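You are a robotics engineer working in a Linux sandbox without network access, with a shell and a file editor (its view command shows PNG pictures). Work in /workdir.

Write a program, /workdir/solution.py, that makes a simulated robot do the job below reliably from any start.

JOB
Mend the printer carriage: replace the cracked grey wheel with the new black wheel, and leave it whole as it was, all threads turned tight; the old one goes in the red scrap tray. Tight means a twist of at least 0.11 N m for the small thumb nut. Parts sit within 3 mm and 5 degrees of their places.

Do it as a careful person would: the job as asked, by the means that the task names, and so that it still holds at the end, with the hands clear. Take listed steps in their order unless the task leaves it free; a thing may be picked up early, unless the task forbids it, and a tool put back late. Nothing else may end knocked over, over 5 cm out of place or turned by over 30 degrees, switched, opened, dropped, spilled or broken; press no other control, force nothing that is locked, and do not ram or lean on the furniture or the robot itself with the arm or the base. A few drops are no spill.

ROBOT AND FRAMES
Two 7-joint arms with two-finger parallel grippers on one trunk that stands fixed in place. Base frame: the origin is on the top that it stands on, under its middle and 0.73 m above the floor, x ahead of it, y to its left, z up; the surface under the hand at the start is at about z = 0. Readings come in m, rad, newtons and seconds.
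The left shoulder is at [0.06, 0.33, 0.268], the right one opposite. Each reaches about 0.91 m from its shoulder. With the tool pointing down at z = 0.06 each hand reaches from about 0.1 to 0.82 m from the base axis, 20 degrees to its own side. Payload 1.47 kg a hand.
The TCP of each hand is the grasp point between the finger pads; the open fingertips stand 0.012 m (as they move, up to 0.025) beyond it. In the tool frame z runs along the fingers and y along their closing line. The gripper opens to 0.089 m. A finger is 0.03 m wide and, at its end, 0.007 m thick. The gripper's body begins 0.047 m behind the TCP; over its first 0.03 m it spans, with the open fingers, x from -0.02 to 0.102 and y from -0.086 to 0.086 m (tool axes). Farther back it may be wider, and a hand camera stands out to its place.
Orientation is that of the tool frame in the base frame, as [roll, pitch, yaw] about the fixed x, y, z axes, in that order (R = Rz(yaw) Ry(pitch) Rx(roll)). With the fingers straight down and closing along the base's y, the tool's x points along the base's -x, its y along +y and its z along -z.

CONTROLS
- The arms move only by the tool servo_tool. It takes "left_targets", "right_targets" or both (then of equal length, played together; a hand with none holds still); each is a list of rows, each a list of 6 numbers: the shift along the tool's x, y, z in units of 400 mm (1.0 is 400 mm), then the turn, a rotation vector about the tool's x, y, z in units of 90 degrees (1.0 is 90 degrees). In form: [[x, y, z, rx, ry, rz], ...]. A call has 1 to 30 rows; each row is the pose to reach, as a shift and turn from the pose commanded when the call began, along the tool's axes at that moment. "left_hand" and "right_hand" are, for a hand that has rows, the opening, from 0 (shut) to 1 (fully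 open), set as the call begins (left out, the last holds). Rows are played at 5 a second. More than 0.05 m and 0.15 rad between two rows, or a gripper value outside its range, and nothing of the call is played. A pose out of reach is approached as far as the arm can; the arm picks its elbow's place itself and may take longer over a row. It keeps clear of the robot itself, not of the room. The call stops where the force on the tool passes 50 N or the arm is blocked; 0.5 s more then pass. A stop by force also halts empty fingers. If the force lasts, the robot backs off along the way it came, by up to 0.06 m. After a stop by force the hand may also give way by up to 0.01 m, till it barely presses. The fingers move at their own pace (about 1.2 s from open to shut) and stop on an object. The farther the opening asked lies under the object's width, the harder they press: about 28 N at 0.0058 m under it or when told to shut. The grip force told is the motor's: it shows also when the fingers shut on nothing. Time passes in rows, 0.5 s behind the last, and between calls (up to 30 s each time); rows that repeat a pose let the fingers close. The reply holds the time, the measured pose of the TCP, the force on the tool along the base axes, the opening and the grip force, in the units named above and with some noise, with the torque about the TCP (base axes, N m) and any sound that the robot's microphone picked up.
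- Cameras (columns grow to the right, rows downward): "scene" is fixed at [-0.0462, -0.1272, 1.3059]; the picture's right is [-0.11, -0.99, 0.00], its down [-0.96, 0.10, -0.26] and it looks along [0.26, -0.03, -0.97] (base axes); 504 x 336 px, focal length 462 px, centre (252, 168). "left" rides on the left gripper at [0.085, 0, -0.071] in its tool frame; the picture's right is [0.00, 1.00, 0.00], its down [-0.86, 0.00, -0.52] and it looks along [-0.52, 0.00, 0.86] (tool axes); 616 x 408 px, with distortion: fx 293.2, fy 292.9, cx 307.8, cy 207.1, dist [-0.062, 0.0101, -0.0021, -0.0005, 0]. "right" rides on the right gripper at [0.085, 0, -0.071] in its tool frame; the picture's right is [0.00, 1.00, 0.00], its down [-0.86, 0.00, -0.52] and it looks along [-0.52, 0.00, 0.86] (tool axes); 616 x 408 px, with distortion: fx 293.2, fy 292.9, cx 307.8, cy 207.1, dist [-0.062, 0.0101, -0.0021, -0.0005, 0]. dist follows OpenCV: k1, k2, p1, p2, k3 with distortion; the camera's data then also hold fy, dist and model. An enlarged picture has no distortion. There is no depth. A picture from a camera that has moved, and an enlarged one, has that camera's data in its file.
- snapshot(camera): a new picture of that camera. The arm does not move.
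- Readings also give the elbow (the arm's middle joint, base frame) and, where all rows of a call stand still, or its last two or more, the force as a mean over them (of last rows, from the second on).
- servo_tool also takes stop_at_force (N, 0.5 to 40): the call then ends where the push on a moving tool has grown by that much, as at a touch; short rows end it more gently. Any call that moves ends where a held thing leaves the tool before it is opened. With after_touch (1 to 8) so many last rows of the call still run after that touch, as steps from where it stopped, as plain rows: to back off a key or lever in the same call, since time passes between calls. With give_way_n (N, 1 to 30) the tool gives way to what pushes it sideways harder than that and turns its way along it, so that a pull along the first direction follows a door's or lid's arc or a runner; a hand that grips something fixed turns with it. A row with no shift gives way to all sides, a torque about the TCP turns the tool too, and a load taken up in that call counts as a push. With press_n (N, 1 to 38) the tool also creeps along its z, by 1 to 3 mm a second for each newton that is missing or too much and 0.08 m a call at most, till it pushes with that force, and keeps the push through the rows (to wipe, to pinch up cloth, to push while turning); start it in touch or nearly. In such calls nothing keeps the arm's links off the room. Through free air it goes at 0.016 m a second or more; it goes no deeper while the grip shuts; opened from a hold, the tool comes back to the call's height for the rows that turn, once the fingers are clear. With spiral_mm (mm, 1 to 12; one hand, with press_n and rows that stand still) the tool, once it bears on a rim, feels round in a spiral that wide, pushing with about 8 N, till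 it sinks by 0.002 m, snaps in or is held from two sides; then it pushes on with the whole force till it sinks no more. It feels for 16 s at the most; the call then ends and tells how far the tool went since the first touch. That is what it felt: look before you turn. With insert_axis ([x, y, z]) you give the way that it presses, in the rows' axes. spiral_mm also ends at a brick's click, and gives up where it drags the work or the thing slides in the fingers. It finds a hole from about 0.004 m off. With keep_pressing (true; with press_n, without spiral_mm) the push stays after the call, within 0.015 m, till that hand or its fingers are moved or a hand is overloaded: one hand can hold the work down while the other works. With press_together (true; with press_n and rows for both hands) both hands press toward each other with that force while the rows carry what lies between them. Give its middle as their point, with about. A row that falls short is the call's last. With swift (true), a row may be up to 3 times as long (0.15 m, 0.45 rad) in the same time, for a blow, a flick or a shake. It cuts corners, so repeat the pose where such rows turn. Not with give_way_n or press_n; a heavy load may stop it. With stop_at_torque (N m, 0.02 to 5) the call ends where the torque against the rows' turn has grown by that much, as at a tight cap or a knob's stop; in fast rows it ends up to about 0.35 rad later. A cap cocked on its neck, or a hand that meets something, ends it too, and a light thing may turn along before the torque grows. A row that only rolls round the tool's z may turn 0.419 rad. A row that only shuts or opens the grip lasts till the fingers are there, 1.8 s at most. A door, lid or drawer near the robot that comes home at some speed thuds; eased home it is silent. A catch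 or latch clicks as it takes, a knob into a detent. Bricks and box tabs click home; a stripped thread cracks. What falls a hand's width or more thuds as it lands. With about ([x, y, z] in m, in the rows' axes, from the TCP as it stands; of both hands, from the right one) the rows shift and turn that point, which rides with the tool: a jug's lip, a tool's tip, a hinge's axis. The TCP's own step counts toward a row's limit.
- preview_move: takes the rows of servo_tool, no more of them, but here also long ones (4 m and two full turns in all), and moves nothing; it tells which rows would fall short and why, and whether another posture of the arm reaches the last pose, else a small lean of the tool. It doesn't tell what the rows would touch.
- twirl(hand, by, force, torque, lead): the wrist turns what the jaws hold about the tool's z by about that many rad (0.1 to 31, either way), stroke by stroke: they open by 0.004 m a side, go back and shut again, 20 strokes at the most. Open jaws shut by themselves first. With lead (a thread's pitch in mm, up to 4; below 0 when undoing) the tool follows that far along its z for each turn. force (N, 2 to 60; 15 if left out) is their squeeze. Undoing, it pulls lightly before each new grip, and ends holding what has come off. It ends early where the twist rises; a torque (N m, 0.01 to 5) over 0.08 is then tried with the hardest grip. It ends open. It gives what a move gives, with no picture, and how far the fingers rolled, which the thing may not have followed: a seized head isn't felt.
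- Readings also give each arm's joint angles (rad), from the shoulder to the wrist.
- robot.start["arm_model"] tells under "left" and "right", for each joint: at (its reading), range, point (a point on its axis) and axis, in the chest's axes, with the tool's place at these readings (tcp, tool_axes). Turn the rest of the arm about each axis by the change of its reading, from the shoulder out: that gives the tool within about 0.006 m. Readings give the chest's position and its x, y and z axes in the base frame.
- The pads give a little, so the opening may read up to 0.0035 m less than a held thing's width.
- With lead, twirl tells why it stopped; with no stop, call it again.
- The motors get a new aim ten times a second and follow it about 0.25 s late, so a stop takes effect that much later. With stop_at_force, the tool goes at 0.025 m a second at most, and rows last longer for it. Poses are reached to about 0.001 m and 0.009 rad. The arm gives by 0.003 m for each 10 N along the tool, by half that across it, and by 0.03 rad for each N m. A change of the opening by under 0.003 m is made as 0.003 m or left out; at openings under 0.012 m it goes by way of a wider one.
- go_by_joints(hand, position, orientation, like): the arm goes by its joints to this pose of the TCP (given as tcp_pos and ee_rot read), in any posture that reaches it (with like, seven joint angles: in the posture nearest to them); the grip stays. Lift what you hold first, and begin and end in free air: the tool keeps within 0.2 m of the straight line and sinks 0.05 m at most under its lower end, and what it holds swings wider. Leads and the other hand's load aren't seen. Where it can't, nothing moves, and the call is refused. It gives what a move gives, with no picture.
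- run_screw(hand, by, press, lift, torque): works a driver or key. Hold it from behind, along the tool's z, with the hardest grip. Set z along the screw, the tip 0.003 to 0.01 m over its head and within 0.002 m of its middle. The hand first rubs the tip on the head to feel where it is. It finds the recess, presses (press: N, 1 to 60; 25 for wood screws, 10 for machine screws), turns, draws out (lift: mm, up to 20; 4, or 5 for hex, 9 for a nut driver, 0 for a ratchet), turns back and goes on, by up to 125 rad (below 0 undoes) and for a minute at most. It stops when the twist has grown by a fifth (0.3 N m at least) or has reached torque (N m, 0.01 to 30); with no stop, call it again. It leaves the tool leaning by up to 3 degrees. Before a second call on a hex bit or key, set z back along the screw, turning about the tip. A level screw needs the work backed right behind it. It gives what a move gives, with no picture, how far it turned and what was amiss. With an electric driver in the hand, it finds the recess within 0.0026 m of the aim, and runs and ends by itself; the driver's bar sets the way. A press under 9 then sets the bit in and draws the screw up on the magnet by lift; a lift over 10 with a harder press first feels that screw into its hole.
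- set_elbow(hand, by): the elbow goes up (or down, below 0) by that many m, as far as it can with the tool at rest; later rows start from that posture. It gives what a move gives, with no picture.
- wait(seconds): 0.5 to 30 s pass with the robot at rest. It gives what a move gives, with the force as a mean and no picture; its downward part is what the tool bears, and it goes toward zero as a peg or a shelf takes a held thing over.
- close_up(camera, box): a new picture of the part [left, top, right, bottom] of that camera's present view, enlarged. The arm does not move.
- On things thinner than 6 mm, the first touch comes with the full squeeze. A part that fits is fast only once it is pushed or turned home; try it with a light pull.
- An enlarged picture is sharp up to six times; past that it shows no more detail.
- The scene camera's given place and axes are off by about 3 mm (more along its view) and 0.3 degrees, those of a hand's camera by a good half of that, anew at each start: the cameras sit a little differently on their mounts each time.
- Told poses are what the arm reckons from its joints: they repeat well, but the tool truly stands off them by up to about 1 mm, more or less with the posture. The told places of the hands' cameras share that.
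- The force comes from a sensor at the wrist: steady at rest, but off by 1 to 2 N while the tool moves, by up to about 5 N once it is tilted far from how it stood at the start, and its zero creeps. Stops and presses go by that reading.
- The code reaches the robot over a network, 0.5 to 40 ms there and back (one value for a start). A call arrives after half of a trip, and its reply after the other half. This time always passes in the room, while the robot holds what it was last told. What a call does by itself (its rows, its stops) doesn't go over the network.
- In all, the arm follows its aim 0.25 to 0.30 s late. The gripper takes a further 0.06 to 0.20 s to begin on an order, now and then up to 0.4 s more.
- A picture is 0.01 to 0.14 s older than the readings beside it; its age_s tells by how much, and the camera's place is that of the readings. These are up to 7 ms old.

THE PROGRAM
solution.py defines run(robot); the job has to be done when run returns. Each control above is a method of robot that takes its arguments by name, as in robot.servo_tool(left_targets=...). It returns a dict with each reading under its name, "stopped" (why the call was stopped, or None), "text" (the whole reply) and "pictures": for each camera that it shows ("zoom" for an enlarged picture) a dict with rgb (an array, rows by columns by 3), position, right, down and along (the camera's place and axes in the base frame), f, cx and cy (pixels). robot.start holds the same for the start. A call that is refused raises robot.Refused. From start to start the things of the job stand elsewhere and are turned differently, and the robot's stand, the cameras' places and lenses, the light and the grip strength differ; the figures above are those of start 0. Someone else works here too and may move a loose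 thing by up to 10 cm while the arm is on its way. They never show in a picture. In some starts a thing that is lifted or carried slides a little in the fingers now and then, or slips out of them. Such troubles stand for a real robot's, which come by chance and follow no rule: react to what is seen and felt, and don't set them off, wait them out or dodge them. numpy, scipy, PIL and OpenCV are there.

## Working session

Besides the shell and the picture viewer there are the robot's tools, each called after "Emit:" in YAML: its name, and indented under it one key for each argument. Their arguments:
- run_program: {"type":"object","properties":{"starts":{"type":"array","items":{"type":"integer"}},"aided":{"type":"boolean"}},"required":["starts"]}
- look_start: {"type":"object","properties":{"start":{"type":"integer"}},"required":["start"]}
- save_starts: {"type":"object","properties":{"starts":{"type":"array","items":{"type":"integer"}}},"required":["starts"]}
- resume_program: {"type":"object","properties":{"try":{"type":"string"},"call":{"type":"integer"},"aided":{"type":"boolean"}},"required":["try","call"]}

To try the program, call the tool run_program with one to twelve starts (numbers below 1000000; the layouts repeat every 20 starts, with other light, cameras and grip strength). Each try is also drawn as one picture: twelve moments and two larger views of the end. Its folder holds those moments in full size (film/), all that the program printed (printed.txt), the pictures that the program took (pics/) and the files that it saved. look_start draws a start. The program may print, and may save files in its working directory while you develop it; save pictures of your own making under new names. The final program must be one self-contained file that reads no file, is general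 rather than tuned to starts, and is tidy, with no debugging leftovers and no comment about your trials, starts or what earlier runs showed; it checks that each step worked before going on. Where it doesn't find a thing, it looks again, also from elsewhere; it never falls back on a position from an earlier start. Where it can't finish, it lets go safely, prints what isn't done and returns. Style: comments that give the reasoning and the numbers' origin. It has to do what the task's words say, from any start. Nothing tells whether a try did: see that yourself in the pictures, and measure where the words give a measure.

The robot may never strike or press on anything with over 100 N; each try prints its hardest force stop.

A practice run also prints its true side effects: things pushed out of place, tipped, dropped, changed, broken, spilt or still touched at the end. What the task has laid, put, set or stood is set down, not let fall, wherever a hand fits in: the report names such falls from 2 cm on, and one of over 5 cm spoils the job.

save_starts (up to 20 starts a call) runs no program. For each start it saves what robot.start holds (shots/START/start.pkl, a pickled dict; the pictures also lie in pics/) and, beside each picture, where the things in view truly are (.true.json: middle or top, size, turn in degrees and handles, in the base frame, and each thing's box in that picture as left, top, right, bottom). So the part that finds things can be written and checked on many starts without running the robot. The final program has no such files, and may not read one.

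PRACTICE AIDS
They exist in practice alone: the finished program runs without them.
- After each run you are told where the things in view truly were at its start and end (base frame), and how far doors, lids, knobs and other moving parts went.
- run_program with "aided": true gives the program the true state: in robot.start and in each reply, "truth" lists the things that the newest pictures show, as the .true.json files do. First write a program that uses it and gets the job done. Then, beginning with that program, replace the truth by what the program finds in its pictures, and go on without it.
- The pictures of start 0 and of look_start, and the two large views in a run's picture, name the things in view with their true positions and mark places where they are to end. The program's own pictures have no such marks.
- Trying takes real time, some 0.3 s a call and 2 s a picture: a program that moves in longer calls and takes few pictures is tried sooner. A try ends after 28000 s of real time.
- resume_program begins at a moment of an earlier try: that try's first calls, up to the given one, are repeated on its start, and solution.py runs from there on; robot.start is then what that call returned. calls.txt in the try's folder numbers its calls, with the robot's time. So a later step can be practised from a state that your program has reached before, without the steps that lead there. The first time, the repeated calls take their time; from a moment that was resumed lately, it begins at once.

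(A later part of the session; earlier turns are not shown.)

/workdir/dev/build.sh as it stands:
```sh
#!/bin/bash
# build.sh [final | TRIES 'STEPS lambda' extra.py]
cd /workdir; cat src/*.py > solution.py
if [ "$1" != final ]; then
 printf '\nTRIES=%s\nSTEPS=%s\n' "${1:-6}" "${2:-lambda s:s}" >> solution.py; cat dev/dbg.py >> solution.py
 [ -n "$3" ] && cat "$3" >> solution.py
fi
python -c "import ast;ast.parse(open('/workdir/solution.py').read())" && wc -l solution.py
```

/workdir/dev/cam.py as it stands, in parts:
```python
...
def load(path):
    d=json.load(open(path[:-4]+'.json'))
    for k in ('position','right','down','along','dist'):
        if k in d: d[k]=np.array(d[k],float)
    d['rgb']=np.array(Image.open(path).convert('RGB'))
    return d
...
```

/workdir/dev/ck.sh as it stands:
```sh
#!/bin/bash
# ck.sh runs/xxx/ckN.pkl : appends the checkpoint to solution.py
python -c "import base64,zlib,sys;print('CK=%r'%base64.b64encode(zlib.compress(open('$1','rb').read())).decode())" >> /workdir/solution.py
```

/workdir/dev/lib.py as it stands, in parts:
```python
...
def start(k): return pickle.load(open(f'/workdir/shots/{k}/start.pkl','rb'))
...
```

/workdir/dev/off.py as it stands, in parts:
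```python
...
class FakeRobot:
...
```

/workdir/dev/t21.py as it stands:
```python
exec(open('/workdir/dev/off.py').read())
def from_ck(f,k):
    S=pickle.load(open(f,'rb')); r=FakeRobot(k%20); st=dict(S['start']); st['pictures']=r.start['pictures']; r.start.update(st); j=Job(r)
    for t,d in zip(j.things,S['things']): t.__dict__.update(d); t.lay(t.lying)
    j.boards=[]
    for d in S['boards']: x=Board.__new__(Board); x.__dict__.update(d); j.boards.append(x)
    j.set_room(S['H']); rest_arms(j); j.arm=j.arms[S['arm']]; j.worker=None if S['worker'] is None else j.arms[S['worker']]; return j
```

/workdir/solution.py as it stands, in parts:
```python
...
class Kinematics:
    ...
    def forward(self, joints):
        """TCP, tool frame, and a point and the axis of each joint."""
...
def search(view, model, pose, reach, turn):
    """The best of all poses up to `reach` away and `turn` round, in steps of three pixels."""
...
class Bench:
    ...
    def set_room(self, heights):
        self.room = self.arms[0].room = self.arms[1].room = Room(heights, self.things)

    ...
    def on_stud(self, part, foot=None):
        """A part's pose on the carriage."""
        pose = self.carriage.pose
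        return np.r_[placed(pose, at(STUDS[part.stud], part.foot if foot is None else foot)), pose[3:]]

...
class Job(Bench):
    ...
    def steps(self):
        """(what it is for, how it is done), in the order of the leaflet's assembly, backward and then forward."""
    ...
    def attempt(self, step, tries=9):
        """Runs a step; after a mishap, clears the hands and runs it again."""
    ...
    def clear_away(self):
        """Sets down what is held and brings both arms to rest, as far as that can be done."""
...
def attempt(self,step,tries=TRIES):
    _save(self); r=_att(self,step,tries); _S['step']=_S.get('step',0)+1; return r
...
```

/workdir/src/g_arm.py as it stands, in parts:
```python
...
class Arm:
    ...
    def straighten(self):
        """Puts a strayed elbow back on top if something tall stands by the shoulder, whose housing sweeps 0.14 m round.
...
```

View /tmp/nut.png

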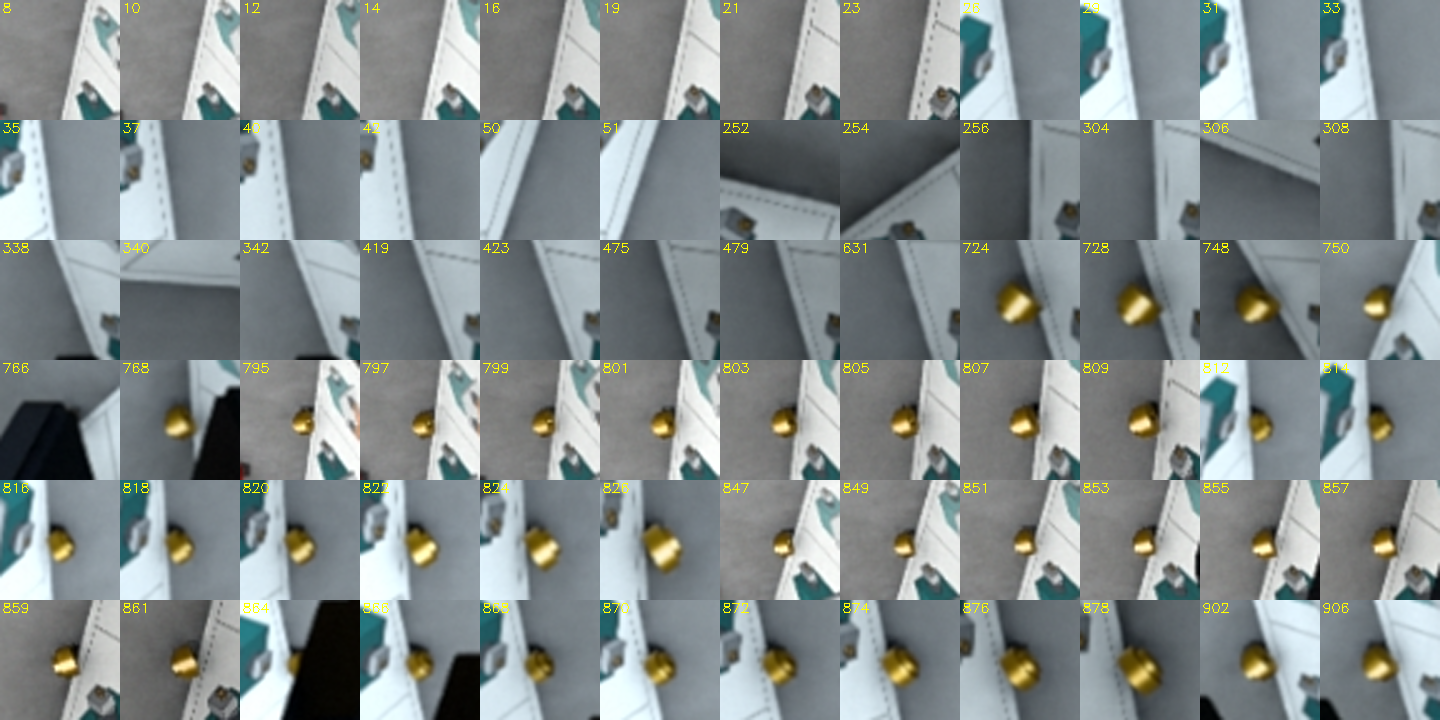

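```bash
cd /workdir; python - <<'E'
import pickle,glob,re
for f in sorted(glob.glob('runs/040_start221/ck*.pkl'),key=lambda f:int(re.search(r'ck(\d+)',f)[1])):
    S=pickle.load(open(f,'rb')); print(f[-10:],S['step'],end='; ')
S=pickle.load(open('runs/040_start221/ck490.pkl','rb')); print(); print(S['things'],S['worker'],S['arm'],S['home'])
E
cat > dev/x6.py <<'E'
def _exp(j):
    for a in j.arms: a.aim=(a.position,a.frame); a.load=None
    n=j.nuts[2]; n.pose=n.foot=None; n.last_seen=j.on_stud(n,0)[:2]+[0.04,-0.03]
    j.lookalikes={k:[np.array([0.37,0.27,0,0,0,0.]),np.array([0.445,0.27,0,0,0,0.]),np.array([0.425,0.345,0,0,0,0.])] for k in ('nut',)}
    try:
        for _,step in j.steps()[_S['step']:]: j.attempt(step)
        print('all done')
    except Exception as e: print('Not done',e)
    j.clear_away()
_run2=run
def run(robot):
    global CK,experiment
    if robot.start['clock']>5: CK,experiment=CK0,_exp
    _run2(robot)
E
dev/build.sh 9 'lambda s:s' dev/x6.py; dev/ck.sh runs/040_start221/ck490.pkl; sed -i 's/^CK=/CK0=/' solution.py; tail -c 100 solution.py
```

```text
21/ck0.pkl 0; 1/ck47.pkl 1; /ck143.pkl 2; /ck182.pkl 3; /ck220.pkl 4; /ck258.pkl 5; /ck281.pkl 6; /ck285.pkl 7; /ck311.pkl 8; /ck340.pkl 9; /ck369.pkl 10; /ck443.pkl 11; /ck490.pkl 12; /ck539.pkl 13; /ck629.pkl 14; /ck633.pkl 15; 
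[{'stud': 0, 'foot': None, 'pose': array([ 1.94032902e-01, -2.58031657e-02,  3.04544345e-06,  0.00000000e+00,
        0.00000000e+00,  5.47012292e+00]), 'last_seen': array([ 0.19380695, -0.02571767]), 'lying': 'upright'}, {'stud': 0, 'foot': None, 'pose': array([ 0.335     , -0.215     ,  0.        ,  0.        ,  0.        ,
        1.15191731]), 'last_seen': array([ 0.335, -0.213]), 'lying': 'upright'}, {'stud': 0, 'foot': 0.054, 'pose': None, 'last_seen': array([ 0.32996081, -0.06707277]), 'lying': 'upright'}, {'stud': 0, 'foot': None, 'pose': array([ 0.3343997 , -0.21506948,  0.00390316,  0.        ,  0.        ,
       -0.85668974]), 'last_seen': array([ 0.33473004, -0.21533448]), 'lying': 'upright'}, {'stud': 0, 'foot': 0.064, 'pose': None, 'last_seen': array([0.26905922, 0.21921589]), 'lying': 'upright'}, {'stud': 0, 'foot': 0.0767, 'pose': None, 'last_seen': array([0.2017652 , 0.11185585]), 'lying': 'upright'}, {'stud': 1, 'foot': 0.0767, 'pose': None, 'last_seen': array([0.34003003, 0.04045733]), 'lying': 'upright'}, {'stud': 2, 'foot': None, 'pose': array([ 2.60292497e-01, -1.40338762e-01,  9.08990832e-05,  0.00000000e+00,
        0.00000000e+00, -7.86215149e-01]), 'last_seen': None, 'lying': 'upright'}] 1 1 [ 2.00900475e-01 -1.75246889e-02  3.04544345e-06  0.00000000e+00
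  0.00000000e+00  5.42130203e+00]
2491 solution.py
nyZC+FLuw/vVsgQ+3z9KDGu5Rbneiv3u57Gzs7J1JrlugK6ArqdiUFCjhbrbF0Jj4J5HdyJtmTdUUCeW3J+vd5XeT+B7knbR0='
```

Emit:
resume_program:
  try: "039_start221"
  call: 660
  aided: true

```text
start 221: the program ran to its end; ended at 5159 s after 1565 calls; force stops 0; side effects: none; picture: runs/041_start221/film.png
truly, at the start (base frame, m): print head middle [0.21, -0.011, 0.044], turned -49.0 degrees; black wheel middle [0.333, -0.068, 0.005], turned 130.0 degrees; black wheel middle [0.216, 0.031, 0.059], turned -49.0 degrees; black wheel middle [0.253, -0.011, 0.059], turned -49.0 degrees; back plate middle [0.218, -0.004, 0.07], turned -49.0 degrees; small thumb nut middle [0.202, -0.018, 0.084], turned -49.0 degrees; small thumb nut middle [0.216, 0.031, 0.084], turned -49.0 degrees; small thumb nut middle [0.253, -0.011, 0.084], turned -49.0 degrees; cracked grey wheel middle [0.202, -0.018, 0.059], turned -49.0 degrees; red scrap tray top [0.336, -0.215, 0.004], turned 67.0 degrees; leaflet middle [0.559, -0.177, 0.133], turned -91.0 degrees; resin bishop middle [0.445, 0.27, 0.028], turned 180.0 degrees; red scrap tray middle [0.336, -0.215, 0.012], turned 67.0 degrees; resin pawn middle [0.37, 0.27, 0.022], turned 180.0 degrees; corner post middle [0.305, 0.295, 0.035], turned -90.0 degrees; resin rook middle [0.425, 0.345, 0.025], turned 180.0 degrees
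truly, at the end (base frame, m): print head middle [0.21, -0.01, 0.044], turned -50.0 degrees; black wheel middle [0.202, -0.017, 0.059], turned 126.0 degrees; black wheel middle [0.216, 0.032, 0.059], turned -50.0 degrees; black wheel middle [0.253, -0.01, 0.059], turned -50.0 degrees; back plate middle [0.218, -0.003, 0.07], turned -50.0 degrees; small thumb nut middle [0.202, -0.017, 0.084], turned -103.0 degrees; small thumb nut middle [0.217, 0.032, 0.084], turned -126.0 degrees; small thumb nut middle [0.253, -0.01, 0.084], turned 174.0 degrees; cracked grey wheel middle [0.335, -0.215, 0.009], turned -76.0 degrees; red scrap tray top [0.336, -0.215, 0.004], turned 67.0 degrees; corner post middle [0.305, 0.36, 0.035], turned 0.0 degrees; mold base middle [0.37, 0.53, 0.049], turned -90.0 degrees; top frame middle [0.23, 0.53, 0.016], turned -90.0 degrees; corner post middle [0.24, 0.36, 0.035], turned 90.0 degrees; brown flat box left side middle [0.283, -0.588, 0.002], turned to 0.0 degrees (shut 90.0, open 0.0); leaflet middle [0.59, 0.53, 0.133], turned -90.0 degrees
truly, parts that move: brown flat box left back ear turns from 90 (shut) to 0 (open) degrees: 0 at the start, 0 to 0 on the way, 0 at the end; brown flat box left lid wing turns from 90 (shut) to 0 (open) degrees: 0 at the start, 0 to 0 on the way, 0 at the end; brown flat box left side turns from 90 (shut) to 0 (open) degrees: 0 at the start, 0 to 0 on the way, 0 at the end; brown flat box left front ear turns from 90 (shut) to 0 (open) degrees: -0 at the start, -0 to -0 on the way, -0 at the end; brown flat box wall top turns from 90 (shut) to 0 (open) degrees: -0 at the start, -0 to -0 on the way, -0 at the end; brown flat box front wall turns from 90 (shut) to 0 (open) degrees: -0 at the start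, -0 to -0 on the way, -0 at the end; brown flat box inner wall turns from 90 (shut) to 0 (open) degrees: -0 at the start, -0 to -0 on the way, -0 at the end; brown flat box back wall turns from 90 (shut) to 0 (open) degrees: -0 at the start, -0 to -0 on the way, -0 at the end
Mishap: the thumb nut 3 is nowhere to be seen.
Mishap: the right hand can't get at the carriage.
Mishap: the thumb nut 3 is nowhere to be seen.
Mishap: the thumb nut 3 is nowhere to be seen.
Mishap: the thumb nut 3 is nowhere to be seen.
Mishap: the thumb nut 3 is nowhere to be seen.
Mishap: the thumb nut 3 is nowhere to be seen.
Mishap: the thumb nut 3 is nowhere to be seen.
all done
calls 2055 clock 5159.3 real 8122
```

```bash
cd /workdir; grep -n "inspect\|!!\|turn_over\|> survey" runs/041_start221/log.txt | cut -c1-150 | awk 'NR<=22'; echo ...; grep -n "inspect\|!!\|turn_over\|> survey\|> take\|> park" runs/041_start221/log.txt | cut -c1-150 | tail -22
```

```text
28:499 1249 2638|       > inspect  carriage [ 0.177  -0.015   0.      0.      0.      5.4454]
60:512 1265 2654|     > inspect  thumb nut 3 [ 0.453 -0.105  0.     0.     0.     0.   ]
101:518 1287 2700|     > inspect  thumb nut 3 [0.151 0.035 0.    0.    0.    0.   ]
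120:520 1305 2727|     > inspect  thumb nut 3 [ 0.069 -0.435  0.     0.     0.     0.   ]
142:525 1331 2750|     > inspect  thumb nut 3 [ 0.155 -0.561  0.     0.     0.     0.   ]
163:529 1347 2776|     > inspect  thumb nut 3 [ 0.375 -0.575  0.     0.     0.     0.   ]
182:531 1361 2799|     > inspect  thumb nut 3 [ 0.139 -0.459  0.     0.     0.     0.   ]
204:536 1388 2836|    > survey 
245:571 1434 2882|      > inspect  thumb nut 3 [ 0.455 -0.105  0.     0.     0.     0.   ]
301:578 1474 2942|      > inspect  thumb nut 3 [ 0.505 -0.383  0.     0.     0.     0.   ]
364:592 1528 3004|      > inspect  thumb nut 3 [0.205 0.477 0.    0.    0.    0.   ]
407:598 1557 3041|      > inspect  thumb nut 3 [0.249 0.475 0.    0.    0.    0.   ]
444:602 1578 3074|      > inspect  thumb nut 3 [0.249 0.583 0.    0.    0.    0.   ]
463:604 1590 3089|      > inspect  thumb nut 3 [ 0.449 -0.599  0.     0.     0.     0.   ]
493:611 1606 3116|    > survey 
534:646 1638 3146|      > inspect  thumb nut 3 [ 0.455 -0.105  0.     0.     0.     0.   ]
593:654 1671 3197|      > inspect  thumb nut 3 [ 0.115 -0.385  0.     0.     0.     0.   ]
614:658 1690 3217|      > inspect  thumb nut 3 [0.207 0.477 0.    0.    0.    0.   ]
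658:665 1720 3257|      > inspect  thumb nut 3 [0.253 0.475 0.    0.    0.    0.   ]
695:669 1741 3287|      > inspect  thumb nut 3 [0.251 0.585 0.    0.    0.    0.   ]
714:671 1751 3301|      > inspect  thumb nut 3 [ 0.151 -0.599  0.     0.     0.     0.   ]
744:678 1768 3327|    !! the thumb nut 3 is nowhere to be seen
...
5091:1724 4386 6634|    > survey 
5132:1759 4416 6663|      > inspect  thumb nut 3 [ 0.455 -0.105  0.     0.     0.     0.   ]
5188:1766 4442 6701|      > inspect  thumb nut 3 [0.205 0.477 0.    0.    0.    0.   ]
5232:1773 4470 6738|      > inspect  thumb nut 3 [ 0.117 -0.385  0.     0.     0.     0.   ]
5261:1779 4490 6759|      > inspect  thumb nut 3 [0.251 0.475 0.    0.    0.    0.   ]
5304:1785 4518 6797|      > inspect  thumb nut 3 [0.251 0.583 0.    0.    0.    0.   ]
5323:1787 4528 6813|      > inspect  thumb nut 3 [ 0.535 -0.381  0.     0.     0.     0.   ]
5353:1794 4549 6845|    > survey 
5393:1828 4584 6873|      > inspect  thumb nut 3 [ 0.455 -0.105  0.     0.     0.     0.   ]
5449:1835 4615 6921|      > inspect  thumb nut 3 [ 0.503 -0.383  0.     0.     0.     0.   ]
5471:1840 4635 6941|      > inspect  thumb nut 3 [0.205 0.477 0.    0.    0.    0.   ]
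5515:1847 4665 6980|      > inspect  thumb nut 3 [0.249 0.583 0.    0.    0.    0.   ]
5534:1849 4675 6995|      > inspect  thumb nut 3 [0.249 0.475 0.    0.    0.    0.   ]
5553:1851 4686 7010|      > inspect  thumb nut 3 [ 0.449 -0.599  0.     0.     0.     0.   ]
5587:1860 4715 7041|    !! the thumb nut 3 is nowhere to be seen
5620:1871 4732 7055|     > inspect  thumb nut 3 [ 0.453 -0.105  0.     0.     0.     0.   ]
5676:1878 4756 7093|   > turn_over  thumb nut 3 right
5677:1878 4756 7093|    > take  thumb nut 3 right (-1) (-0.1745, -0.0090)
5841:1888 4780 7113|     > park  right (-1) (-0.1745, -0.0090)
5905:1908 4827 7155|    > park  right
5920:1918 4848 7179|    > inspect  thumb nut 3 [ 0.3208  0.0606  0.      0.      0.     -2.6161]
5929:1921 4853 7183|   > take  thumb nut 3 right <2> (0.0000, 0.0000)
```

```bash
cd /workdir; python - <<'E'
import re
L=open('runs/041_start221/log.txt').read().split('\n')
idx=[i for i,l in enumerate(L) if 'inspect  thumb nut 3 [ 0.45' in l and '-0.105' in l]
print(len(idx))
for i in idx[:5]+idx[-1:]:
    looks=[];cur=None
    for l in L[i+1:i+80]:
        if '> inspect' in l or '> survey' in l or 'turn_over' in l: break
        if '@ clos' in l: cur=[]; looks.append(cur)
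        m=re.search(r'fit ([-\d.]+),([-\d.]+),[-\d.]+ ([-\d.]+) .* s ([\d.]+)',l)
        if m and cur is not None: cur.append((float(m[4]),round(float(m[1])),round(float(m[2])),round(float(m[3]))))
    print(i,[(len(c),'up',max(c[:2])[0],'side',max(c[2:],default=None)) for c in looks if c])
print([l[:200] for l in L[idx[0]:idx[0]+30] if '@ clos' in l][:1])
E
```

```text
23
59 [(14, 'up', 0.42, 'side', (0.38, 455, -104, 301)), (14, 'up', 0.28, 'side', (0.39, 452, -106, 123))]
244 [(14, 'up', 0.33, 'side', (0.62, 452, -106, 123)), (14, 'up', 0.33, 'side', (0.4, 454, -104, 302)), (14, 'up', 0.4, 'side', (0.39, 455, -104, 301))]
533 [(14, 'up', 0.42, 'side', (0.61, 452, -105, 124)), (14, 'up', 0.41, 'side', (0.38, 455, -103, 303)), (14, 'up', 0.38, 'side', (0.44, 467, -96, 90))]
837 [(14, 'up', 0.42, 'side', (0.64, 452, -106, 124)), (14, 'up', 0.41, 'side', (0.38, 454, -104, 303)), (14, 'up', 0.4, 'side', (0.56, 467, -95, 89))]
1110 [(14, 'up', 0.4, 'side', (0.38, 455, -104, 302)), (14, 'up', 0.31, 'side', (0.47, 460, -102, 268)), (14, 'up', 0.25, 'side', (0.69, 453, -106, 119))]
5619 [(14, 'up', 0.4, 'side', (0.41, 452, -106, 123)), (14, 'up', 0.41, 'side', (0.63, 454, -105, 124)), (14, 'up', 0.44, 'side', (0.67, 454, -106, 121))]
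['516 1270 2658|      @ clos r he 186,-9,44/-48 wh 177,-16,59/127 wh 191,33,59/-49 wh 228,-8,59/-48 pl 194,-2,70/-48 nu 178,-16,84/-91 nu 191,33,84/-14 nu 454,-106,11/152/t81 GW 335,-215,9/-76 tr 336,-2']
```

```bash
cd /workdir; dev/build.sh final; cp solution.py /tmp/solution_042.py; grep -nE "truth|open\(|pickle|development|CK0" solution.py | head; cat > /tmp/t10.py <<'E'
exec(open('/workdir/dev/t21.py').read())
import re
S=pickle.load(open(sorted(glob.glob('/workdir/runs/040_start242/ck*.pkl'),key=lambda f:int(re.findall(r'ck(\d+)',f)[0]))[3],'rb'))
j=Job(FakeRobot(2)); j.set_room(S['H']); a=j.arms[1]; K=a.kinematics
a.other.readings['left_joint angles']=list(a.other.rest_joints)
for q in ([-0.42,0.55,1.10,1.90,-0.57,1.05,-2.60],[-0.49,-0.41,1.11,2.48,0.48,0.92,-1.41]):
    q=np.array(q); p,F=K.forward(q)[:2]
    a.readings.update({'right_joint angles':list(q),'right_tcp_pos':list(p),'right_ee_rot':list(Rotation.from_matrix(F).as_euler('xyz'))}); a.aim=(p,F)
    calls=[]; a.call=lambda c,**k:(calls.append((c,np.round(k['like'],2))),{'stopped':None})[1]
    a.straighten(); print(p.round(3),calls)
E
timeout 60 python /tmp/t10.py
```

```text
2373 solution.py
[ 0.516 -0.061  0.144] []
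[ 0.358 -0.101  0.142] [('go_by_joints', array([-0.14, -0.26,  0.78,  2.5 ,  0.25,  0.85, -1.23])), ('go_by_joints', array([ 0.26, -0.2 ,  0.38,  2.5 ,  0.12,  0.84, -1.13])), ('go_by_joints', array([ 0.65, -0.18, -0.  ,  2.5 ,  0.01,  0.83, -1.05]))]
```

Emit:
run_program:
  starts: [300,301,302,303,304,305,306,307,308,309]
  aided: false

```text
start 300: the program ran to its end; ended at 1194 s after 622 calls; force stops 0; side effects: none; picture: runs/042_start300/film.png
truly, at the start (base frame, m): print head middle [0.306, -0.086, 0.044], turned -32.0 degrees; black wheel middle [0.097, 0.053, 0.005], turned -124.0 degrees; black wheel middle [0.3, -0.044, 0.059], turned -32.0 degrees; black wheel middle [0.347, -0.073, 0.059], turned -32.0 degrees; back plate middle [0.312, -0.077, 0.07], turned -32.0 degrees; small thumb nut middle [0.3, -0.095, 0.084], turned -32.0 degrees; small thumb nut middle [0.3, -0.044, 0.084], turned -32.0 degrees; small thumb nut middle [0.347, -0.073, 0.084], turned -32.0 degrees; cracked grey wheel middle [0.3, -0.095, 0.059], turned -32.0 degrees; red scrap tray top [0.302, -0.234, 0.004], turned 37.0 degrees; leaflet middle [0.562, -0.246, 0.133], turned -100.0 degrees; resin pawn middle [0.37, 0.27, 0.022], turned 180.0 degrees; resin bishop middle [0.445, 0.27, 0.028], turned 180.0 degrees; red scrap tray middle [0.302, -0.234, 0.012], turned 37.0 degrees; corner post middle [0.305, 0.295, 0.035], turned -90.0 degrees; corner post middle [0.24, 0.295, 0.035], turned -90.0 degrees
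truly, at the end (base frame, m): print head middle [0.319, -0.085, 0.044], turned -35.0 degrees; black wheel middle [0.312, -0.094, 0.059], turned 35.0 degrees; black wheel middle [0.314, -0.043, 0.059], turned -35.0 degrees; black wheel middle [0.36, -0.075, 0.059], turned -35.0 degrees; back plate middle [0.324, -0.077, 0.07], turned -35.0 degrees; small thumb nut middle [0.312, -0.094, 0.084], turned 119.0 degrees; small thumb nut middle [0.314, -0.043, 0.084], turned 133.0 degrees; small thumb nut middle [0.36, -0.075, 0.084], turned -158.0 degrees; cracked grey wheel middle [0.303, -0.233, 0.009], turned -14.0 degrees; red scrap tray top [0.302, -0.234, 0.004], turned 37.0 degrees; corner post middle [0.305, 0.36, 0.035], turned 0.0 degrees; mold base middle [0.37, 0.53, 0.049], turned -90.0 degrees; top frame middle [0.23, 0.53, 0.016], turned -90.0 degrees; corner post middle [0.24, 0.36, 0.035], turned 90.0 degrees; brown flat box left side middle [0.283, -0.588, 0.002], turned to 0.0 degrees (shut 90.0, open 0.0); leaflet middle [0.589, 0.53, 0.133], turned -90.0 degrees
truly, parts that move: brown flat box left side turns from 90 (shut) to 0 (open) degrees: 0 at the start, 0 to 0 on the way, 0 at the end; brown flat box left back ear turns from 90 (shut) to 0 (open) degrees: 0 at the start, 0 to 0 on the way, 0 at the end; brown flat box left lid wing turns from 90 (shut) to 0 (open) degrees: 0 at the start, 0 to 0 on the way, 0 at the end; brown flat box left front ear turns from 90 (shut) to 0 (open) degrees: -0 at the start, -0 to -0 on the way, -0 at the end
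The new wheel is on, the nuts are tight, and the old wheel is in the tray.

start 301: the program ran to its end; ended at 1345 s after 709 calls; force stops 0; side effects: none; picture: runs/042_start301/film.png
truly, at the start (base frame, m): print head middle [0.21, -0.011, 0.044], turned -49.0 degrees; black wheel middle [0.333, -0.068, 0.005], turned 130.0 degrees; black wheel middle [0.216, 0.031, 0.059], turned -49.0 degrees; black wheel middle [0.253, -0.011, 0.059], turned -49.0 degrees; back plate middle [0.218, -0.004, 0.07], turned -49.0 degrees; small thumb nut middle [0.202, -0.018, 0.084], turned -49.0 degrees; small thumb nut middle [0.216, 0.031, 0.084], turned -49.0 degrees; small thumb nut middle [0.253, -0.011, 0.084], turned -49.0 degrees; cracked grey wheel middle [0.202, -0.018, 0.059], turned -49.0 degrees; red scrap tray top [0.336, -0.215, 0.004], turned 67.0 degrees; resin pawn middle [0.37, 0.27, 0.022], turned 180.0 degrees; corner post middle [0.305, 0.295, 0.035], turned -90.0 degrees; resin bishop middle [0.445, 0.27, 0.028], turned 180.0 degrees; leaflet middle [0.559, -0.177, 0.133], turned -91.0 degrees; red scrap tray middle [0.336, -0.215, 0.012], turned 67.0 degrees; corner post middle [0.24, 0.295, 0.035], turned -90.0 degrees
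truly, at the end (base frame, m): print head middle [0.21, -0.01, 0.044], turned -50.0 degrees; black wheel middle [0.202, -0.017, 0.059], turned 149.0 degrees; black wheel middle [0.216, 0.032, 0.059], turned -50.0 degrees; black wheel middle [0.252, -0.011, 0.059], turned -49.0 degrees; back plate middle [0.218, -0.003, 0.07], turned -49.0 degrees; small thumb nut middle [0.202, -0.017, 0.084], turned 143.0 degrees; small thumb nut middle [0.216, 0.032, 0.084], turned -171.0 degrees; small thumb nut middle [0.252, -0.011, 0.084], turned 158.0 degrees; cracked grey wheel middle [0.336, -0.214, 0.009], turned -69.0 degrees; red scrap tray top [0.336, -0.215, 0.004], turned 67.0 degrees; corner post middle [0.305, 0.36, 0.035], turned 0.0 degrees; mold base middle [0.37, 0.53, 0.049], turned -90.0 degrees; top frame middle [0.23, 0.53, 0.016], turned -90.0 degrees; corner post middle [0.24, 0.36, 0.035], turned 90.0 degrees; brown flat box left side middle [0.283, -0.588, 0.002], turned to 0.0 degrees (shut 90.0, open 0.0); leaflet middle [0.589, 0.53, 0.133], turned -90.0 degrees
truly, parts that move: brown flat box left side turns from 90 (shut) to 0 (open) degrees: 0 at the start, 0 to 0 on the way, 0 at the end; brown flat box left back ear turns from 90 (shut) to 0 (open) degrees: 0 at the start, 0 to 0 on the way, 0 at the end; brown flat box left front ear turns from 90 (shut) to 0 (open) degrees: -0 at the start, -0 to -0 on the way, -0 at the end; brown flat box left lid wing turns from 90 (shut) to 0 (open) degrees: 0 at the start, 0 to 0 on the way, 0 at the end; brown flat box back wall turns from 90 (shut) to 0 (open) degrees: -0 at the start, -0 to -0 on the way, -0 at the end
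Mishap: the fingers didn't shut on the back plate.
Mishap: neither hand gets at the back plate.
The new wheel is on, the nuts are tight, and the old wheel is in the tray.

start 302: the simulator could not run this start; take another

start 303: the program ran to its end; ended at 1253 s after 630 calls; force stops 0; side effects: none; picture: runs/042_start303/film.png
truly, at the start (base frame, m): print head middle [0.346, -0.1, 0.044], turned -128.0 degrees; black wheel middle [0.152, -0.199, 0.005], turned -86.0 degrees; black wheel middle [0.389, -0.098, 0.059], turned -128.0 degrees; black wheel middle [0.354, -0.142, 0.059], turned -128.0 degrees; back plate middle [0.355, -0.107, 0.07], turned -128.0 degrees; small thumb nut middle [0.338, -0.093, 0.084], turned -128.0 degrees; small thumb nut middle [0.389, -0.098, 0.084], turned -128.0 degrees; small thumb nut middle [0.354, -0.142, 0.084], turned -128.0 degrees; cracked grey wheel middle [0.338, -0.093, 0.059], turned -128.0 degrees; red scrap tray top [0.408, -0.26, 0.004], turned -33.0 degrees; resin bishop middle [0.445, 0.17, 0.028], turned -180.0 degrees; leaflet middle [0.583, -0.207, 0.133], turned -91.0 degrees; resin pawn middle [0.37, 0.17, 0.022], turned -180.0 degrees; red scrap tray middle [0.408, -0.26, 0.012], turned -33.0 degrees; resin rook middle [0.425, 0.245, 0.025], turned -180.0 degrees
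truly, at the end (base frame, m): print head middle [0.347, -0.099, 0.044], turned -128.0 degrees; black wheel middle [0.338, -0.092, 0.059], turned -85.0 degrees; black wheel middle [0.389, -0.097, 0.059], turned -128.0 degrees; black wheel middle [0.355, -0.141, 0.059], turned -128.0 degrees; back plate middle [0.355, -0.106, 0.07], turned -128.0 degrees; small thumb nut middle [0.338, -0.092, 0.084], turned 22.0 degrees; small thumb nut middle [0.389, -0.096, 0.084], turned -124.0 degrees; small thumb nut middle [0.355, -0.141, 0.084], turned 57.0 degrees; cracked grey wheel middle [0.409, -0.26, 0.009], turned -96.0 degrees; red scrap tray top [0.408, -0.26, 0.004], turned -33.0 degrees; mold base middle [0.37, 0.43, 0.049], turned -90.0 degrees; top frame middle [0.23, 0.43, 0.016], turned -90.0 degrees; leaflet middle [0.589, 0.43, 0.133], turned -90.0 degrees; corner post middle [0.305, 0.26, 0.035], turned 0.0 degrees; corner post middle [0.24, 0.26, 0.035], turned 90.0 degrees; brown flat box left side middle [0.283, -0.688, 0.002], turned to 0.0 degrees (shut 90.0, open 0.0)
truly, parts that move: brown flat box left side turns from 90 (shut) to 0 (open) degrees: 0 at the start, 0 to 0 on the way, 0 at the end; brown flat box left back ear turns from 90 (shut) to 0 (open) degrees: 0 at the start, 0 to 0 on the way, 0 at the end; brown flat box left front ear turns from 90 (shut) to 0 (open) degrees: -0 at the start, -0 to -0 on the way, -0 at the end
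The new wheel is on, the nuts are tight, and the old wheel is in the tray.

start 304: the program ran to its end; ended at 1312 s after 692 calls; force stops 0; side effects: none; picture: runs/042_start304/film.png
truly, at the start (base frame, m): print head middle [0.25, -0.293, 0.044], turned -17.0 degrees; black wheel middle [0.293, 0.001, 0.005], turned 81.0 degrees; black wheel middle [0.232, -0.254, 0.059], turned -17.0 degrees; black wheel middle [0.286, -0.271, 0.059], turned -17.0 degrees; back plate middle [0.253, -0.283, 0.07], turned -17.0 degrees; small thumb nut middle [0.246, -0.304, 0.084], turned -17.0 degrees; small thumb nut middle [0.232, -0.254, 0.084], turned -17.0 degrees; small thumb nut middle [0.286, -0.271, 0.084], turned -17.0 degrees; cracked grey wheel middle [0.246, -0.304, 0.059], turned -17.0 degrees; red scrap tray top [0.405, -0.102, 0.004], turned -127.0 degrees; leaflet middle [0.59, -0.139, 0.133], turned -90.0 degrees; red scrap tray middle [0.405, -0.102, 0.012], turned -127.0 degrees; brown flat box left back ear middle [0.395, -0.588, 0.002], turned to 0.0 degrees (shut 90.0, open 0.0); brown flat box left side middle [0.283, -0.588, 0.002], turned to 0.0 degrees (shut 90.0, open 0.0); brown flat box back wall middle [0.395, -0.7, 0.002], turned to -0.0 degrees (shut 90.0, open 0.0); brown flat box left lid wing middle [0.506, -0.598, 0.002], turned to 0.0 degrees (shut 90.0, open 0.0)
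truly, at the end (base frame, m): print head middle [0.25, -0.294, 0.044], turned -17.0 degrees; black wheel middle [0.247, -0.305, 0.059], turned 1.0 degrees; black wheel middle [0.233, -0.256, 0.059], turned -16.0 degrees; black wheel middle [0.286, -0.272, 0.059], turned -15.0 degrees; back plate middle [0.253, -0.284, 0.07], turned -16.0 degrees; small thumb nut middle [0.247, -0.305, 0.084], turned 89.0 degrees; small thumb nut middle [0.233, -0.255, 0.084], turned -174.0 degrees; small thumb nut middle [0.286, -0.271, 0.084], turned -153.0 degrees; cracked grey wheel middle [0.405, -0.103, 0.009], turned 24.0 degrees; red scrap tray top [0.405, -0.102, 0.004], turned -127.0 degrees; corner post middle [0.305, 0.36, 0.035], turned 0.0 degrees; mold base middle [0.37, 0.53, 0.049], turned -90.0 degrees; top frame middle [0.23, 0.53, 0.016], turned -90.0 degrees; corner post middle [0.24, 0.36, 0.035], turned 90.0 degrees; brown flat box left side middle [0.283, -0.588, 0.002], turned to 0.0 degrees (shut 90.0, open 0.0); leaflet middle [0.589, 0.53, 0.133], turned -90.0 degrees
truly, parts that move: brown flat box left back ear turns from 90 (shut) to 0 (open) degrees: 0 at the start, 0 to 0 on the way, 0 at the end; brown flat box left side turns from 90 (shut) to 0 (open) degrees: 0 at the start, 0 to 0 on the way, 0 at the end; brown flat box back wall turns from 90 (shut) to 0 (open) degrees: -0 at the start, -0 to -0 on the way, -0 at the end; brown flat box left lid wing turns from 90 (shut) to 0 (open) degrees: 0 at the start, 0 to 0 on the way, 0 at the end; brown flat box left front ear turns from 90 (shut) to 0 (open) degrees: -0 at the start, -0 to -0 on the way, -0 at the end
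Mishap: the fingers didn't shut on the black wheel.
The new wheel is on, the nuts are tight, and the old wheel is in the tray.

start 305: the program ran to its end; ended at 1216 s after 617 calls; force stops 0; side effects: none; picture: runs/042_start305/film.png
truly, at the start (base frame, m): print head middle [0.326, -0.181, 0.044], turned -50.0 degrees; spacer middle [0.318, -0.188, 0.05], turned -50.0 degrees; black wheel middle [0.261, -0.073, 0.005], turned 63.0 degrees; black wheel middle [0.333, -0.139, 0.059], turned -50.0 degrees; spacer middle [0.369, -0.182, 0.05], turned -50.0 degrees; black wheel middle [0.369, -0.182, 0.059], turned -50.0 degrees; back plate middle [0.335, -0.174, 0.07], turned -50.0 degrees; small thumb nut middle [0.318, -0.188, 0.084], turned -50.0 degrees; small thumb nut middle [0.333, -0.139, 0.084], turned -50.0 degrees; small thumb nut middle [0.369, -0.182, 0.084], turned -50.0 degrees; cracked grey wheel middle [0.318, -0.188, 0.059], turned -50.0 degrees; red scrap tray top [0.274, -0.328, 0.004], turned -152.0 degrees; brown flat box left back ear middle [0.395, -0.688, 0.002], turned to 0.0 degrees (shut 90.0, open 0.0); leaflet middle [0.546, -0.26, 0.133], turned -99.0 degrees; brown flat box left side middle [0.283, -0.688, 0.002], turned to 0.0 degrees (shut 90.0, open 0.0); resin bishop middle [0.445, 0.17, 0.028], turned 180.0 degrees
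truly, at the end (base frame, m): print head middle [0.336, -0.187, 0.044], turned -42.0 degrees; black wheel middle [0.329, -0.195, 0.059], turned 11.0 degrees; black wheel middle [0.337, -0.144, 0.059], turned -40.0 degrees; black wheel middle [0.378, -0.182, 0.059], turned -41.0 degrees; back plate middle [0.343, -0.179, 0.07], turned -42.0 degrees; small thumb nut middle [0.329, -0.195, 0.084], turned 56.0 degrees; small thumb nut middle [0.337, -0.145, 0.084], turned 34.0 degrees; small thumb nut middle [0.378, -0.182, 0.084], turned 150.0 degrees; cracked grey wheel middle [0.274, -0.328, 0.009], turned 42.0 degrees; red scrap tray top [0.274, -0.328, 0.004], turned -152.0 degrees; mold base middle [0.37, 0.43, 0.049], turned -90.0 degrees; top frame middle [0.23, 0.43, 0.016], turned -90.0 degrees; leaflet middle [0.589, 0.43, 0.133], turned -90.0 degrees; red scrap tray middle [0.274, -0.328, 0.012], turned -152.0 degrees; corner post middle [0.305, 0.26, 0.035], turned 0.0 degrees; corner post middle [0.24, 0.26, 0.035], turned 90.0 degrees
truly, parts that move: brown flat box left back ear turns from 90 (shut) to 0 (open) degrees: 0 at the start, 0 to 0 on the way, 0 at the end; brown flat box left side turns from 90 (shut) to 0 (open) degrees: 0 at the start, 0 to 0 on the way, 0 at the end; brown flat box left front ear turns from 90 (shut) to 0 (open) degrees: -0 at the start, -0 to -0 on the way, -0 at the end; brown flat box left lid wing turns from 90 (shut) to 0 (open) degrees: 0 at the start, 0 to 0 on the way, 0 at the end
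The new wheel is on, the nuts are tight, and the old wheel is in the tray.

start 306: the program ran to its end; ended at 1573 s after 853 calls; force stops 0; side effects: none; picture: runs/042_start306/film.png
truly, at the start (base frame, m): print head middle [0.343, -0.162, 0.044], turned -107.0 degrees; spacer middle [0.332, -0.159, 0.05], turned -107.0 degrees; black wheel middle [0.12, -0.191, 0.005], turned -141.0 degrees; black wheel middle [0.382, -0.145, 0.059], turned -107.0 degrees; black wheel middle [0.365, -0.198, 0.059], turned -107.0 degrees; back plate middle [0.353, -0.165, 0.07], turned -107.0 degrees; small thumb nut middle [0.332, -0.159, 0.084], turned -107.0 degrees; small thumb nut middle [0.382, -0.145, 0.084], turned -107.0 degrees; small thumb nut middle [0.365, -0.198, 0.084], turned -107.0 degrees; cracked grey wheel middle [0.332, -0.159, 0.059], turned -107.0 degrees; red scrap tray top [0.3, -0.31, 0.004], turned -90.0 degrees; leaflet middle [0.537, -0.102, 0.133], turned -95.0 degrees; brown flat box left back ear middle [0.395, -0.588, 0.002], turned to 0.0 degrees (shut 90.0, open 0.0); brown flat box left side middle [0.283, -0.588, 0.002], turned to 0.0 degrees (shut 90.0, open 0.0); brown flat box left lid wing middle [0.506, -0.598, 0.002], turned to 0.0 degrees (shut 90.0, open 0.0); brown flat box back wall middle [0.395, -0.7, 0.002], turned to -0.0 degrees (shut 90.0, open 0.0)
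truly, at the end (base frame, m): print head middle [0.343, -0.163, 0.044], turned -107.0 degrees; black wheel middle [0.333, -0.16, 0.059], turned -145.0 degrees; black wheel middle [0.382, -0.146, 0.059], turned -106.0 degrees; black wheel middle [0.366, -0.199, 0.059], turned -107.0 degrees; back plate middle [0.353, -0.166, 0.07], turned -107.0 degrees; small thumb nut middle [0.333, -0.16, 0.084], turned 109.0 degrees; small thumb nut middle [0.382, -0.146, 0.084], turned 138.0 degrees; small thumb nut middle [0.366, -0.199, 0.084], turned 53.0 degrees; cracked grey wheel middle [0.3, -0.311, 0.009], turned -113.0 degrees; red scrap tray top [0.3, -0.31, 0.004], turned -90.0 degrees; corner post middle [0.305, 0.36, 0.035], turned 0.0 degrees; mold base middle [0.37, 0.53, 0.049], turned -90.0 degrees; top frame middle [0.23, 0.53, 0.016], turned -90.0 degrees; corner post middle [0.24, 0.36, 0.035], turned 90.0 degrees; brown flat box left side middle [0.283, -0.588, 0.002], turned to 0.0 degrees (shut 90.0, open 0.0); leaflet middle [0.589, 0.53, 0.133], turned -90.0 degrees
truly, parts that move: brown flat box left back ear turns from 90 (shut) to 0 (open) degrees: 0 at the start, 0 to 0 on the way, 0 at the end; brown flat box left side turns from 90 (shut) to 0 (open) degrees: 0 at the start, 0 to 0 on the way, 0 at the end; brown flat box left lid wing turns from 90 (shut) to 0 (open) degrees: 0 at the start, 0 to 0 on the way, 0 at the end; brown flat box back wall turns from 90 (shut) to 0 (open) degrees: -0 at the start, -0 to -0 on the way, -0 at the end; brown flat box left front ear turns from 90 (shut) to 0 (open) degrees: -0 at the start, -0 to -0 on the way, -0 at the end
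Mishap: the fingers didn't shut on the thumb nut 2.
Mishap: the thumb nut 3 slipped out of the fingers.
Mishap: the thumb nut 3 slipped out of the fingers.
The new wheel is on, the nuts are tight, and the old wheel is in the tray.

start 307: the program ran to its end; ended at 1142 s after 575 calls; force stops 0; side effects: none; picture: runs/042_start307/film.png
truly, at the start (base frame, m): print head middle [0.2, -0.076, 0.044], turned -55.0 degrees; black wheel middle [0.174, 0.109, 0.005], turned -151.0 degrees; black wheel middle [0.21, -0.035, 0.059], turned -55.0 degrees; black wheel middle [0.242, -0.081, 0.059], turned -55.0 degrees; back plate middle [0.209, -0.07, 0.07], turned -55.0 degrees; small thumb nut middle [0.191, -0.083, 0.084], turned -55.0 degrees; small thumb nut middle [0.21, -0.035, 0.084], turned -55.0 degrees; small thumb nut middle [0.242, -0.081, 0.084], turned -55.0 degrees; cracked grey wheel middle [0.191, -0.083, 0.059], turned -55.0 degrees; red scrap tray top [0.339, -0.182, 0.004], turned 158.0 degrees; leaflet middle [0.52, -0.003, 0.133], turned -93.0 degrees; resin bishop middle [0.395, 0.32, 0.028], turned -180.0 degrees; brown flat box left back ear middle [0.345, -0.538, 0.002], turned to 0.0 degrees (shut 90.0, open 0.0); red scrap tray middle [0.339, -0.182, 0.012], turned 158.0 degrees; brown flat box left lid wing middle [0.456, -0.548, 0.002], turned to 0.0 degrees (shut 90.0, open 0.0); brown flat box left side middle [0.233, -0.538, 0.002], turned to 0.0 degrees (shut 90.0, open 0.0)
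truly, at the end (base frame, m): print head middle [0.202, -0.072, 0.044], turned -60.0 degrees; spacer middle [0.193, -0.077, 0.05], turned -60.0 degrees; black wheel middle [0.193, -0.077, 0.059], turned 163.0 degrees; spacer middle [0.216, -0.032, 0.05], turned -60.0 degrees; black wheel middle [0.216, -0.032, 0.059], turned -60.0 degrees; black wheel middle [0.244, -0.08, 0.059], turned -60.0 degrees; back plate middle [0.211, -0.066, 0.07], turned -60.0 degrees; small thumb nut middle [0.193, -0.077, 0.084], turned 71.0 degrees; small thumb nut middle [0.216, -0.032, 0.084], turned 132.0 degrees; small thumb nut middle [0.244, -0.08, 0.084], turned -175.0 degrees; cracked grey wheel middle [0.338, -0.183, 0.009], turned -29.0 degrees; red scrap tray top [0.339, -0.182, 0.004], turned 158.0 degrees; leaflet middle [0.539, 0.58, 0.133], turned -90.0 degrees; resin rook middle [0.375, 0.395, 0.025], turned -180.0 degrees; brown flat box left back ear middle [0.345, -0.538, 0.002], turned to 0.0 degrees (shut 90.0, open 0.0); corner post middle [0.255, 0.345, 0.035], turned -90.0 degrees
truly, parts that move: brown flat box left back ear turns from 90 (shut) to 0 (open) degrees: 0 at the start, 0 to 0 on the way, 0 at the end; brown flat box left lid wing turns from 90 (shut) to 0 (open) degrees: 0 at the start, 0 to 0 on the way, 0 at the end; brown flat box left side turns from 90 (shut) to 0 (open) degrees: 0 at the start, 0 to 0 on the way, 0 at the end; brown flat box back wall turns from 90 (shut) to 0 (open) degrees: -0 at the start, -0 to -0 on the way, -0 at the end
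The new wheel is on, the nuts are tight, and the old wheel is in the tray.

start 308: the program ran to its end; ended at 1355 s after 653 calls; force stops 0; side effects: none; picture: runs/042_start308/film.png
truly, at the start (base frame, m): print head middle [0.284, -0.273, 0.044], turned -66.0 degrees; black wheel middle [0.188, -0.099, 0.005], turned 60.0 degrees; black wheel middle [0.302, -0.235, 0.059], turned -66.0 degrees; black wheel middle [0.325, -0.285, 0.059], turned -66.0 degrees; back plate middle [0.294, -0.269, 0.07], turned -66.0 degrees; small thumb nut middle [0.274, -0.278, 0.084], turned -66.0 degrees; small thumb nut middle [0.302, -0.235, 0.084], turned -66.0 degrees; small thumb nut middle [0.325, -0.285, 0.084], turned -66.0 degrees; cracked grey wheel middle [0.274, -0.278, 0.059], turned -66.0 degrees; red scrap tray top [0.16, -0.177, 0.004], turned 96.0 degrees; leaflet middle [0.517, -0.2, 0.133], turned -95.0 degrees; brown flat box left back ear middle [0.345, -0.638, 0.002], turned to 0.0 degrees (shut 90.0, open 0.0); brown flat box left lid wing middle [0.456, -0.648, 0.002], turned to 0.0 degrees (shut 90.0, open 0.0); resin bishop middle [0.395, 0.22, 0.028], turned -180.0 degrees; brown flat box left side middle [0.233, -0.638, 0.002], turned to 0.0 degrees (shut 90.0, open 0.0); brown flat box lid middle [0.453, -0.75, 0.002], turned to 0.0 degrees (shut 90.0, open 0.0)
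truly, at the end (base frame, m): print head middle [0.285, -0.272, 0.044], turned -66.0 degrees; spacer middle [0.275, -0.277, 0.05], turned -66.0 degrees; black wheel middle [0.275, -0.277, 0.059], turned 45.0 degrees; black wheel middle [0.303, -0.234, 0.059], turned -66.0 degrees; black wheel middle [0.326, -0.285, 0.059], turned -66.0 degrees; back plate middle [0.294, -0.268, 0.07], turned -66.0 degrees; small thumb nut middle [0.275, -0.277, 0.084], turned 25.0 degrees; small thumb nut middle [0.303, -0.234, 0.084], turned 144.0 degrees; small thumb nut middle [0.326, -0.285, 0.084], turned 105.0 degrees; cracked grey wheel middle [0.159, -0.177, 0.009], turned -120.0 degrees; red scrap tray top [0.16, -0.177, 0.004], turned 96.0 degrees; leaflet middle [0.539, 0.48, 0.133], turned -90.0 degrees; mold base middle [0.32, 0.48, 0.049], turned -90.0 degrees; top frame middle [0.18, 0.48, 0.016], turned -90.0 degrees; corner post middle [0.255, 0.31, 0.035], turned 0.0 degrees; brown flat box left back ear middle [0.345, -0.638, 0.002], turned to 0.0 degrees (shut 90.0, open 0.0)
truly, parts that move: brown flat box left back ear turns from 90 (shut) to 0 (open) degrees: 0 at the start, 0 to 0 on the way, 0 at the end; brown flat box left lid wing turns from 90 (shut) to 0 (open) degrees: 0 at the start, 0 to 0 on the way, 0 at the end; brown flat box left side turns from 90 (shut) to 0 (open) degrees: 0 at the start, 0 to 0 on the way, 0 at the end; brown flat box lid turns from 90 (shut) to 0 (open) degrees: 0 at the start, 0 to 0 on the way, 0 at the end; brown flat box back wall turns from 90 (shut) to 0 (open) degrees: -0 at the start, -0 to -0 on the way, -0 at the end; brown flat box left front ear turns from 90 (shut) to 0 (open) degrees: -0 at the start, -0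 to -0 on the way, -0 at the end; brown flat box lid flap turns from 90 (shut) to 0 (open) degrees: 0 at the start, 0 to 0 on the way, 0 at the end
The new wheel is on, the nuts are tight, and the old wheel is in the tray.

start 309: the program ran to its end; ended at 1222 s after 621 calls; force stops 0; side effects: none; picture: runs/042_start309/film.png
truly, at the start (base frame, m): print head middle [0.381, -0.098, 0.044], turned -160.0 degrees; black wheel middle [0.392, 0.041, 0.005], turned -126.0 degrees; black wheel middle [0.418, -0.119, 0.059], turned -160.0 degrees; black wheel middle [0.365, -0.137, 0.059], turned -160.0 degrees; back plate middle [0.385, -0.108, 0.07], turned -160.0 degrees; small thumb nut middle [0.377, -0.088, 0.084], turned -160.0 degrees; small thumb nut middle [0.418, -0.119, 0.084], turned -160.0 degrees; small thumb nut middle [0.365, -0.137, 0.084], turned -160.0 degrees; cracked grey wheel middle [0.377, -0.088, 0.059], turned -160.0 degrees; red scrap tray top [0.24, -0.087, 0.004], turned -179.0 degrees; leaflet middle [0.571, 0.011, 0.133], turned -92.0 degrees; red scrap tray middle [0.24, -0.087, 0.012], turned -179.0 degrees; brown flat box left back ear middle [0.395, -0.488, 0.002], turned to 0.0 degrees (shut 90.0, open 0.0); resin bishop middle [0.445, 0.37, 0.028], turned 180.0 degrees; resin pawn middle [0.37, 0.37, 0.022], turned 180.0 degrees; brown flat box left side middle [0.283, -0.488, 0.002], turned to 0.0 degrees (shut 90.0, open 0.0)
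truly, at the end (base frame, m): print head middle [0.38, -0.098, 0.044], turned -161.0 degrees; black wheel middle [0.376, -0.087, 0.059], turned -163.0 degrees; black wheel middle [0.416, -0.119, 0.059], turned -161.0 degrees; black wheel middle [0.364, -0.137, 0.059], turned -161.0 degrees; back plate middle [0.383, -0.108, 0.07], turned -161.0 degrees; small thumb nut middle [0.376, -0.087, 0.084], turned -21.0 degrees; small thumb nut middle [0.417, -0.119, 0.084], turned -45.0 degrees; small thumb nut middle [0.364, -0.137, 0.084], turned 102.0 degrees; cracked grey wheel middle [0.239, -0.086, 0.009], turned -134.0 degrees; red scrap tray top [0.24, -0.087, 0.004], turned -179.0 degrees; corner post middle [0.305, 0.46, 0.035], turned 0.0 degrees; corner post middle [0.24, 0.46, 0.035], turned 90.0 degrees; corner post middle [0.305, 0.395, 0.035], turned -90.0 degrees; corner post middle [0.24, 0.395, 0.035], turned -90.0 degrees; resin rook middle [0.425, 0.445, 0.025], turned 180.0 degrees; brown flat box left side middle [0.283, -0.488, 0.002], turned to 0.0 degrees (shut 90.0, open 0.0)
truly, parts that move: brown flat box left back ear turns from 90 (shut) to 0 (open) degrees: 0 at the start, 0 to 0 on the way, 0 at the end; brown flat box left side turns from 90 (shut) to 0 (open) degrees: 0 at the start, 0 to 0 on the way, 0 at the end; brown flat box left lid wing turns from 90 (shut) to 0 (open) degrees: 0 at the start, 0 to 0 on the way, 0 at the end; brown flat box left front ear turns from 90 (shut) to 0 (open) degrees: -0 at the start, -0 to -0 on the way, -0 at the end; brown flat box back wall turns from 90 (shut) to 0 (open) degrees: -0 at the start, -0 to -0 on the way, -0 at the end
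The new wheel is on, the nuts are tight, and the old wheel is in the tray.
```

```bash
cd /workdir; cmp solution.py /tmp/solution_042.py && echo same; ls runs | tail -10
```

```text
same
041_start221
042_start300
042_start301
042_start303
042_start304
042_start305
042_start306
042_start307
042_start308
042_start309
```

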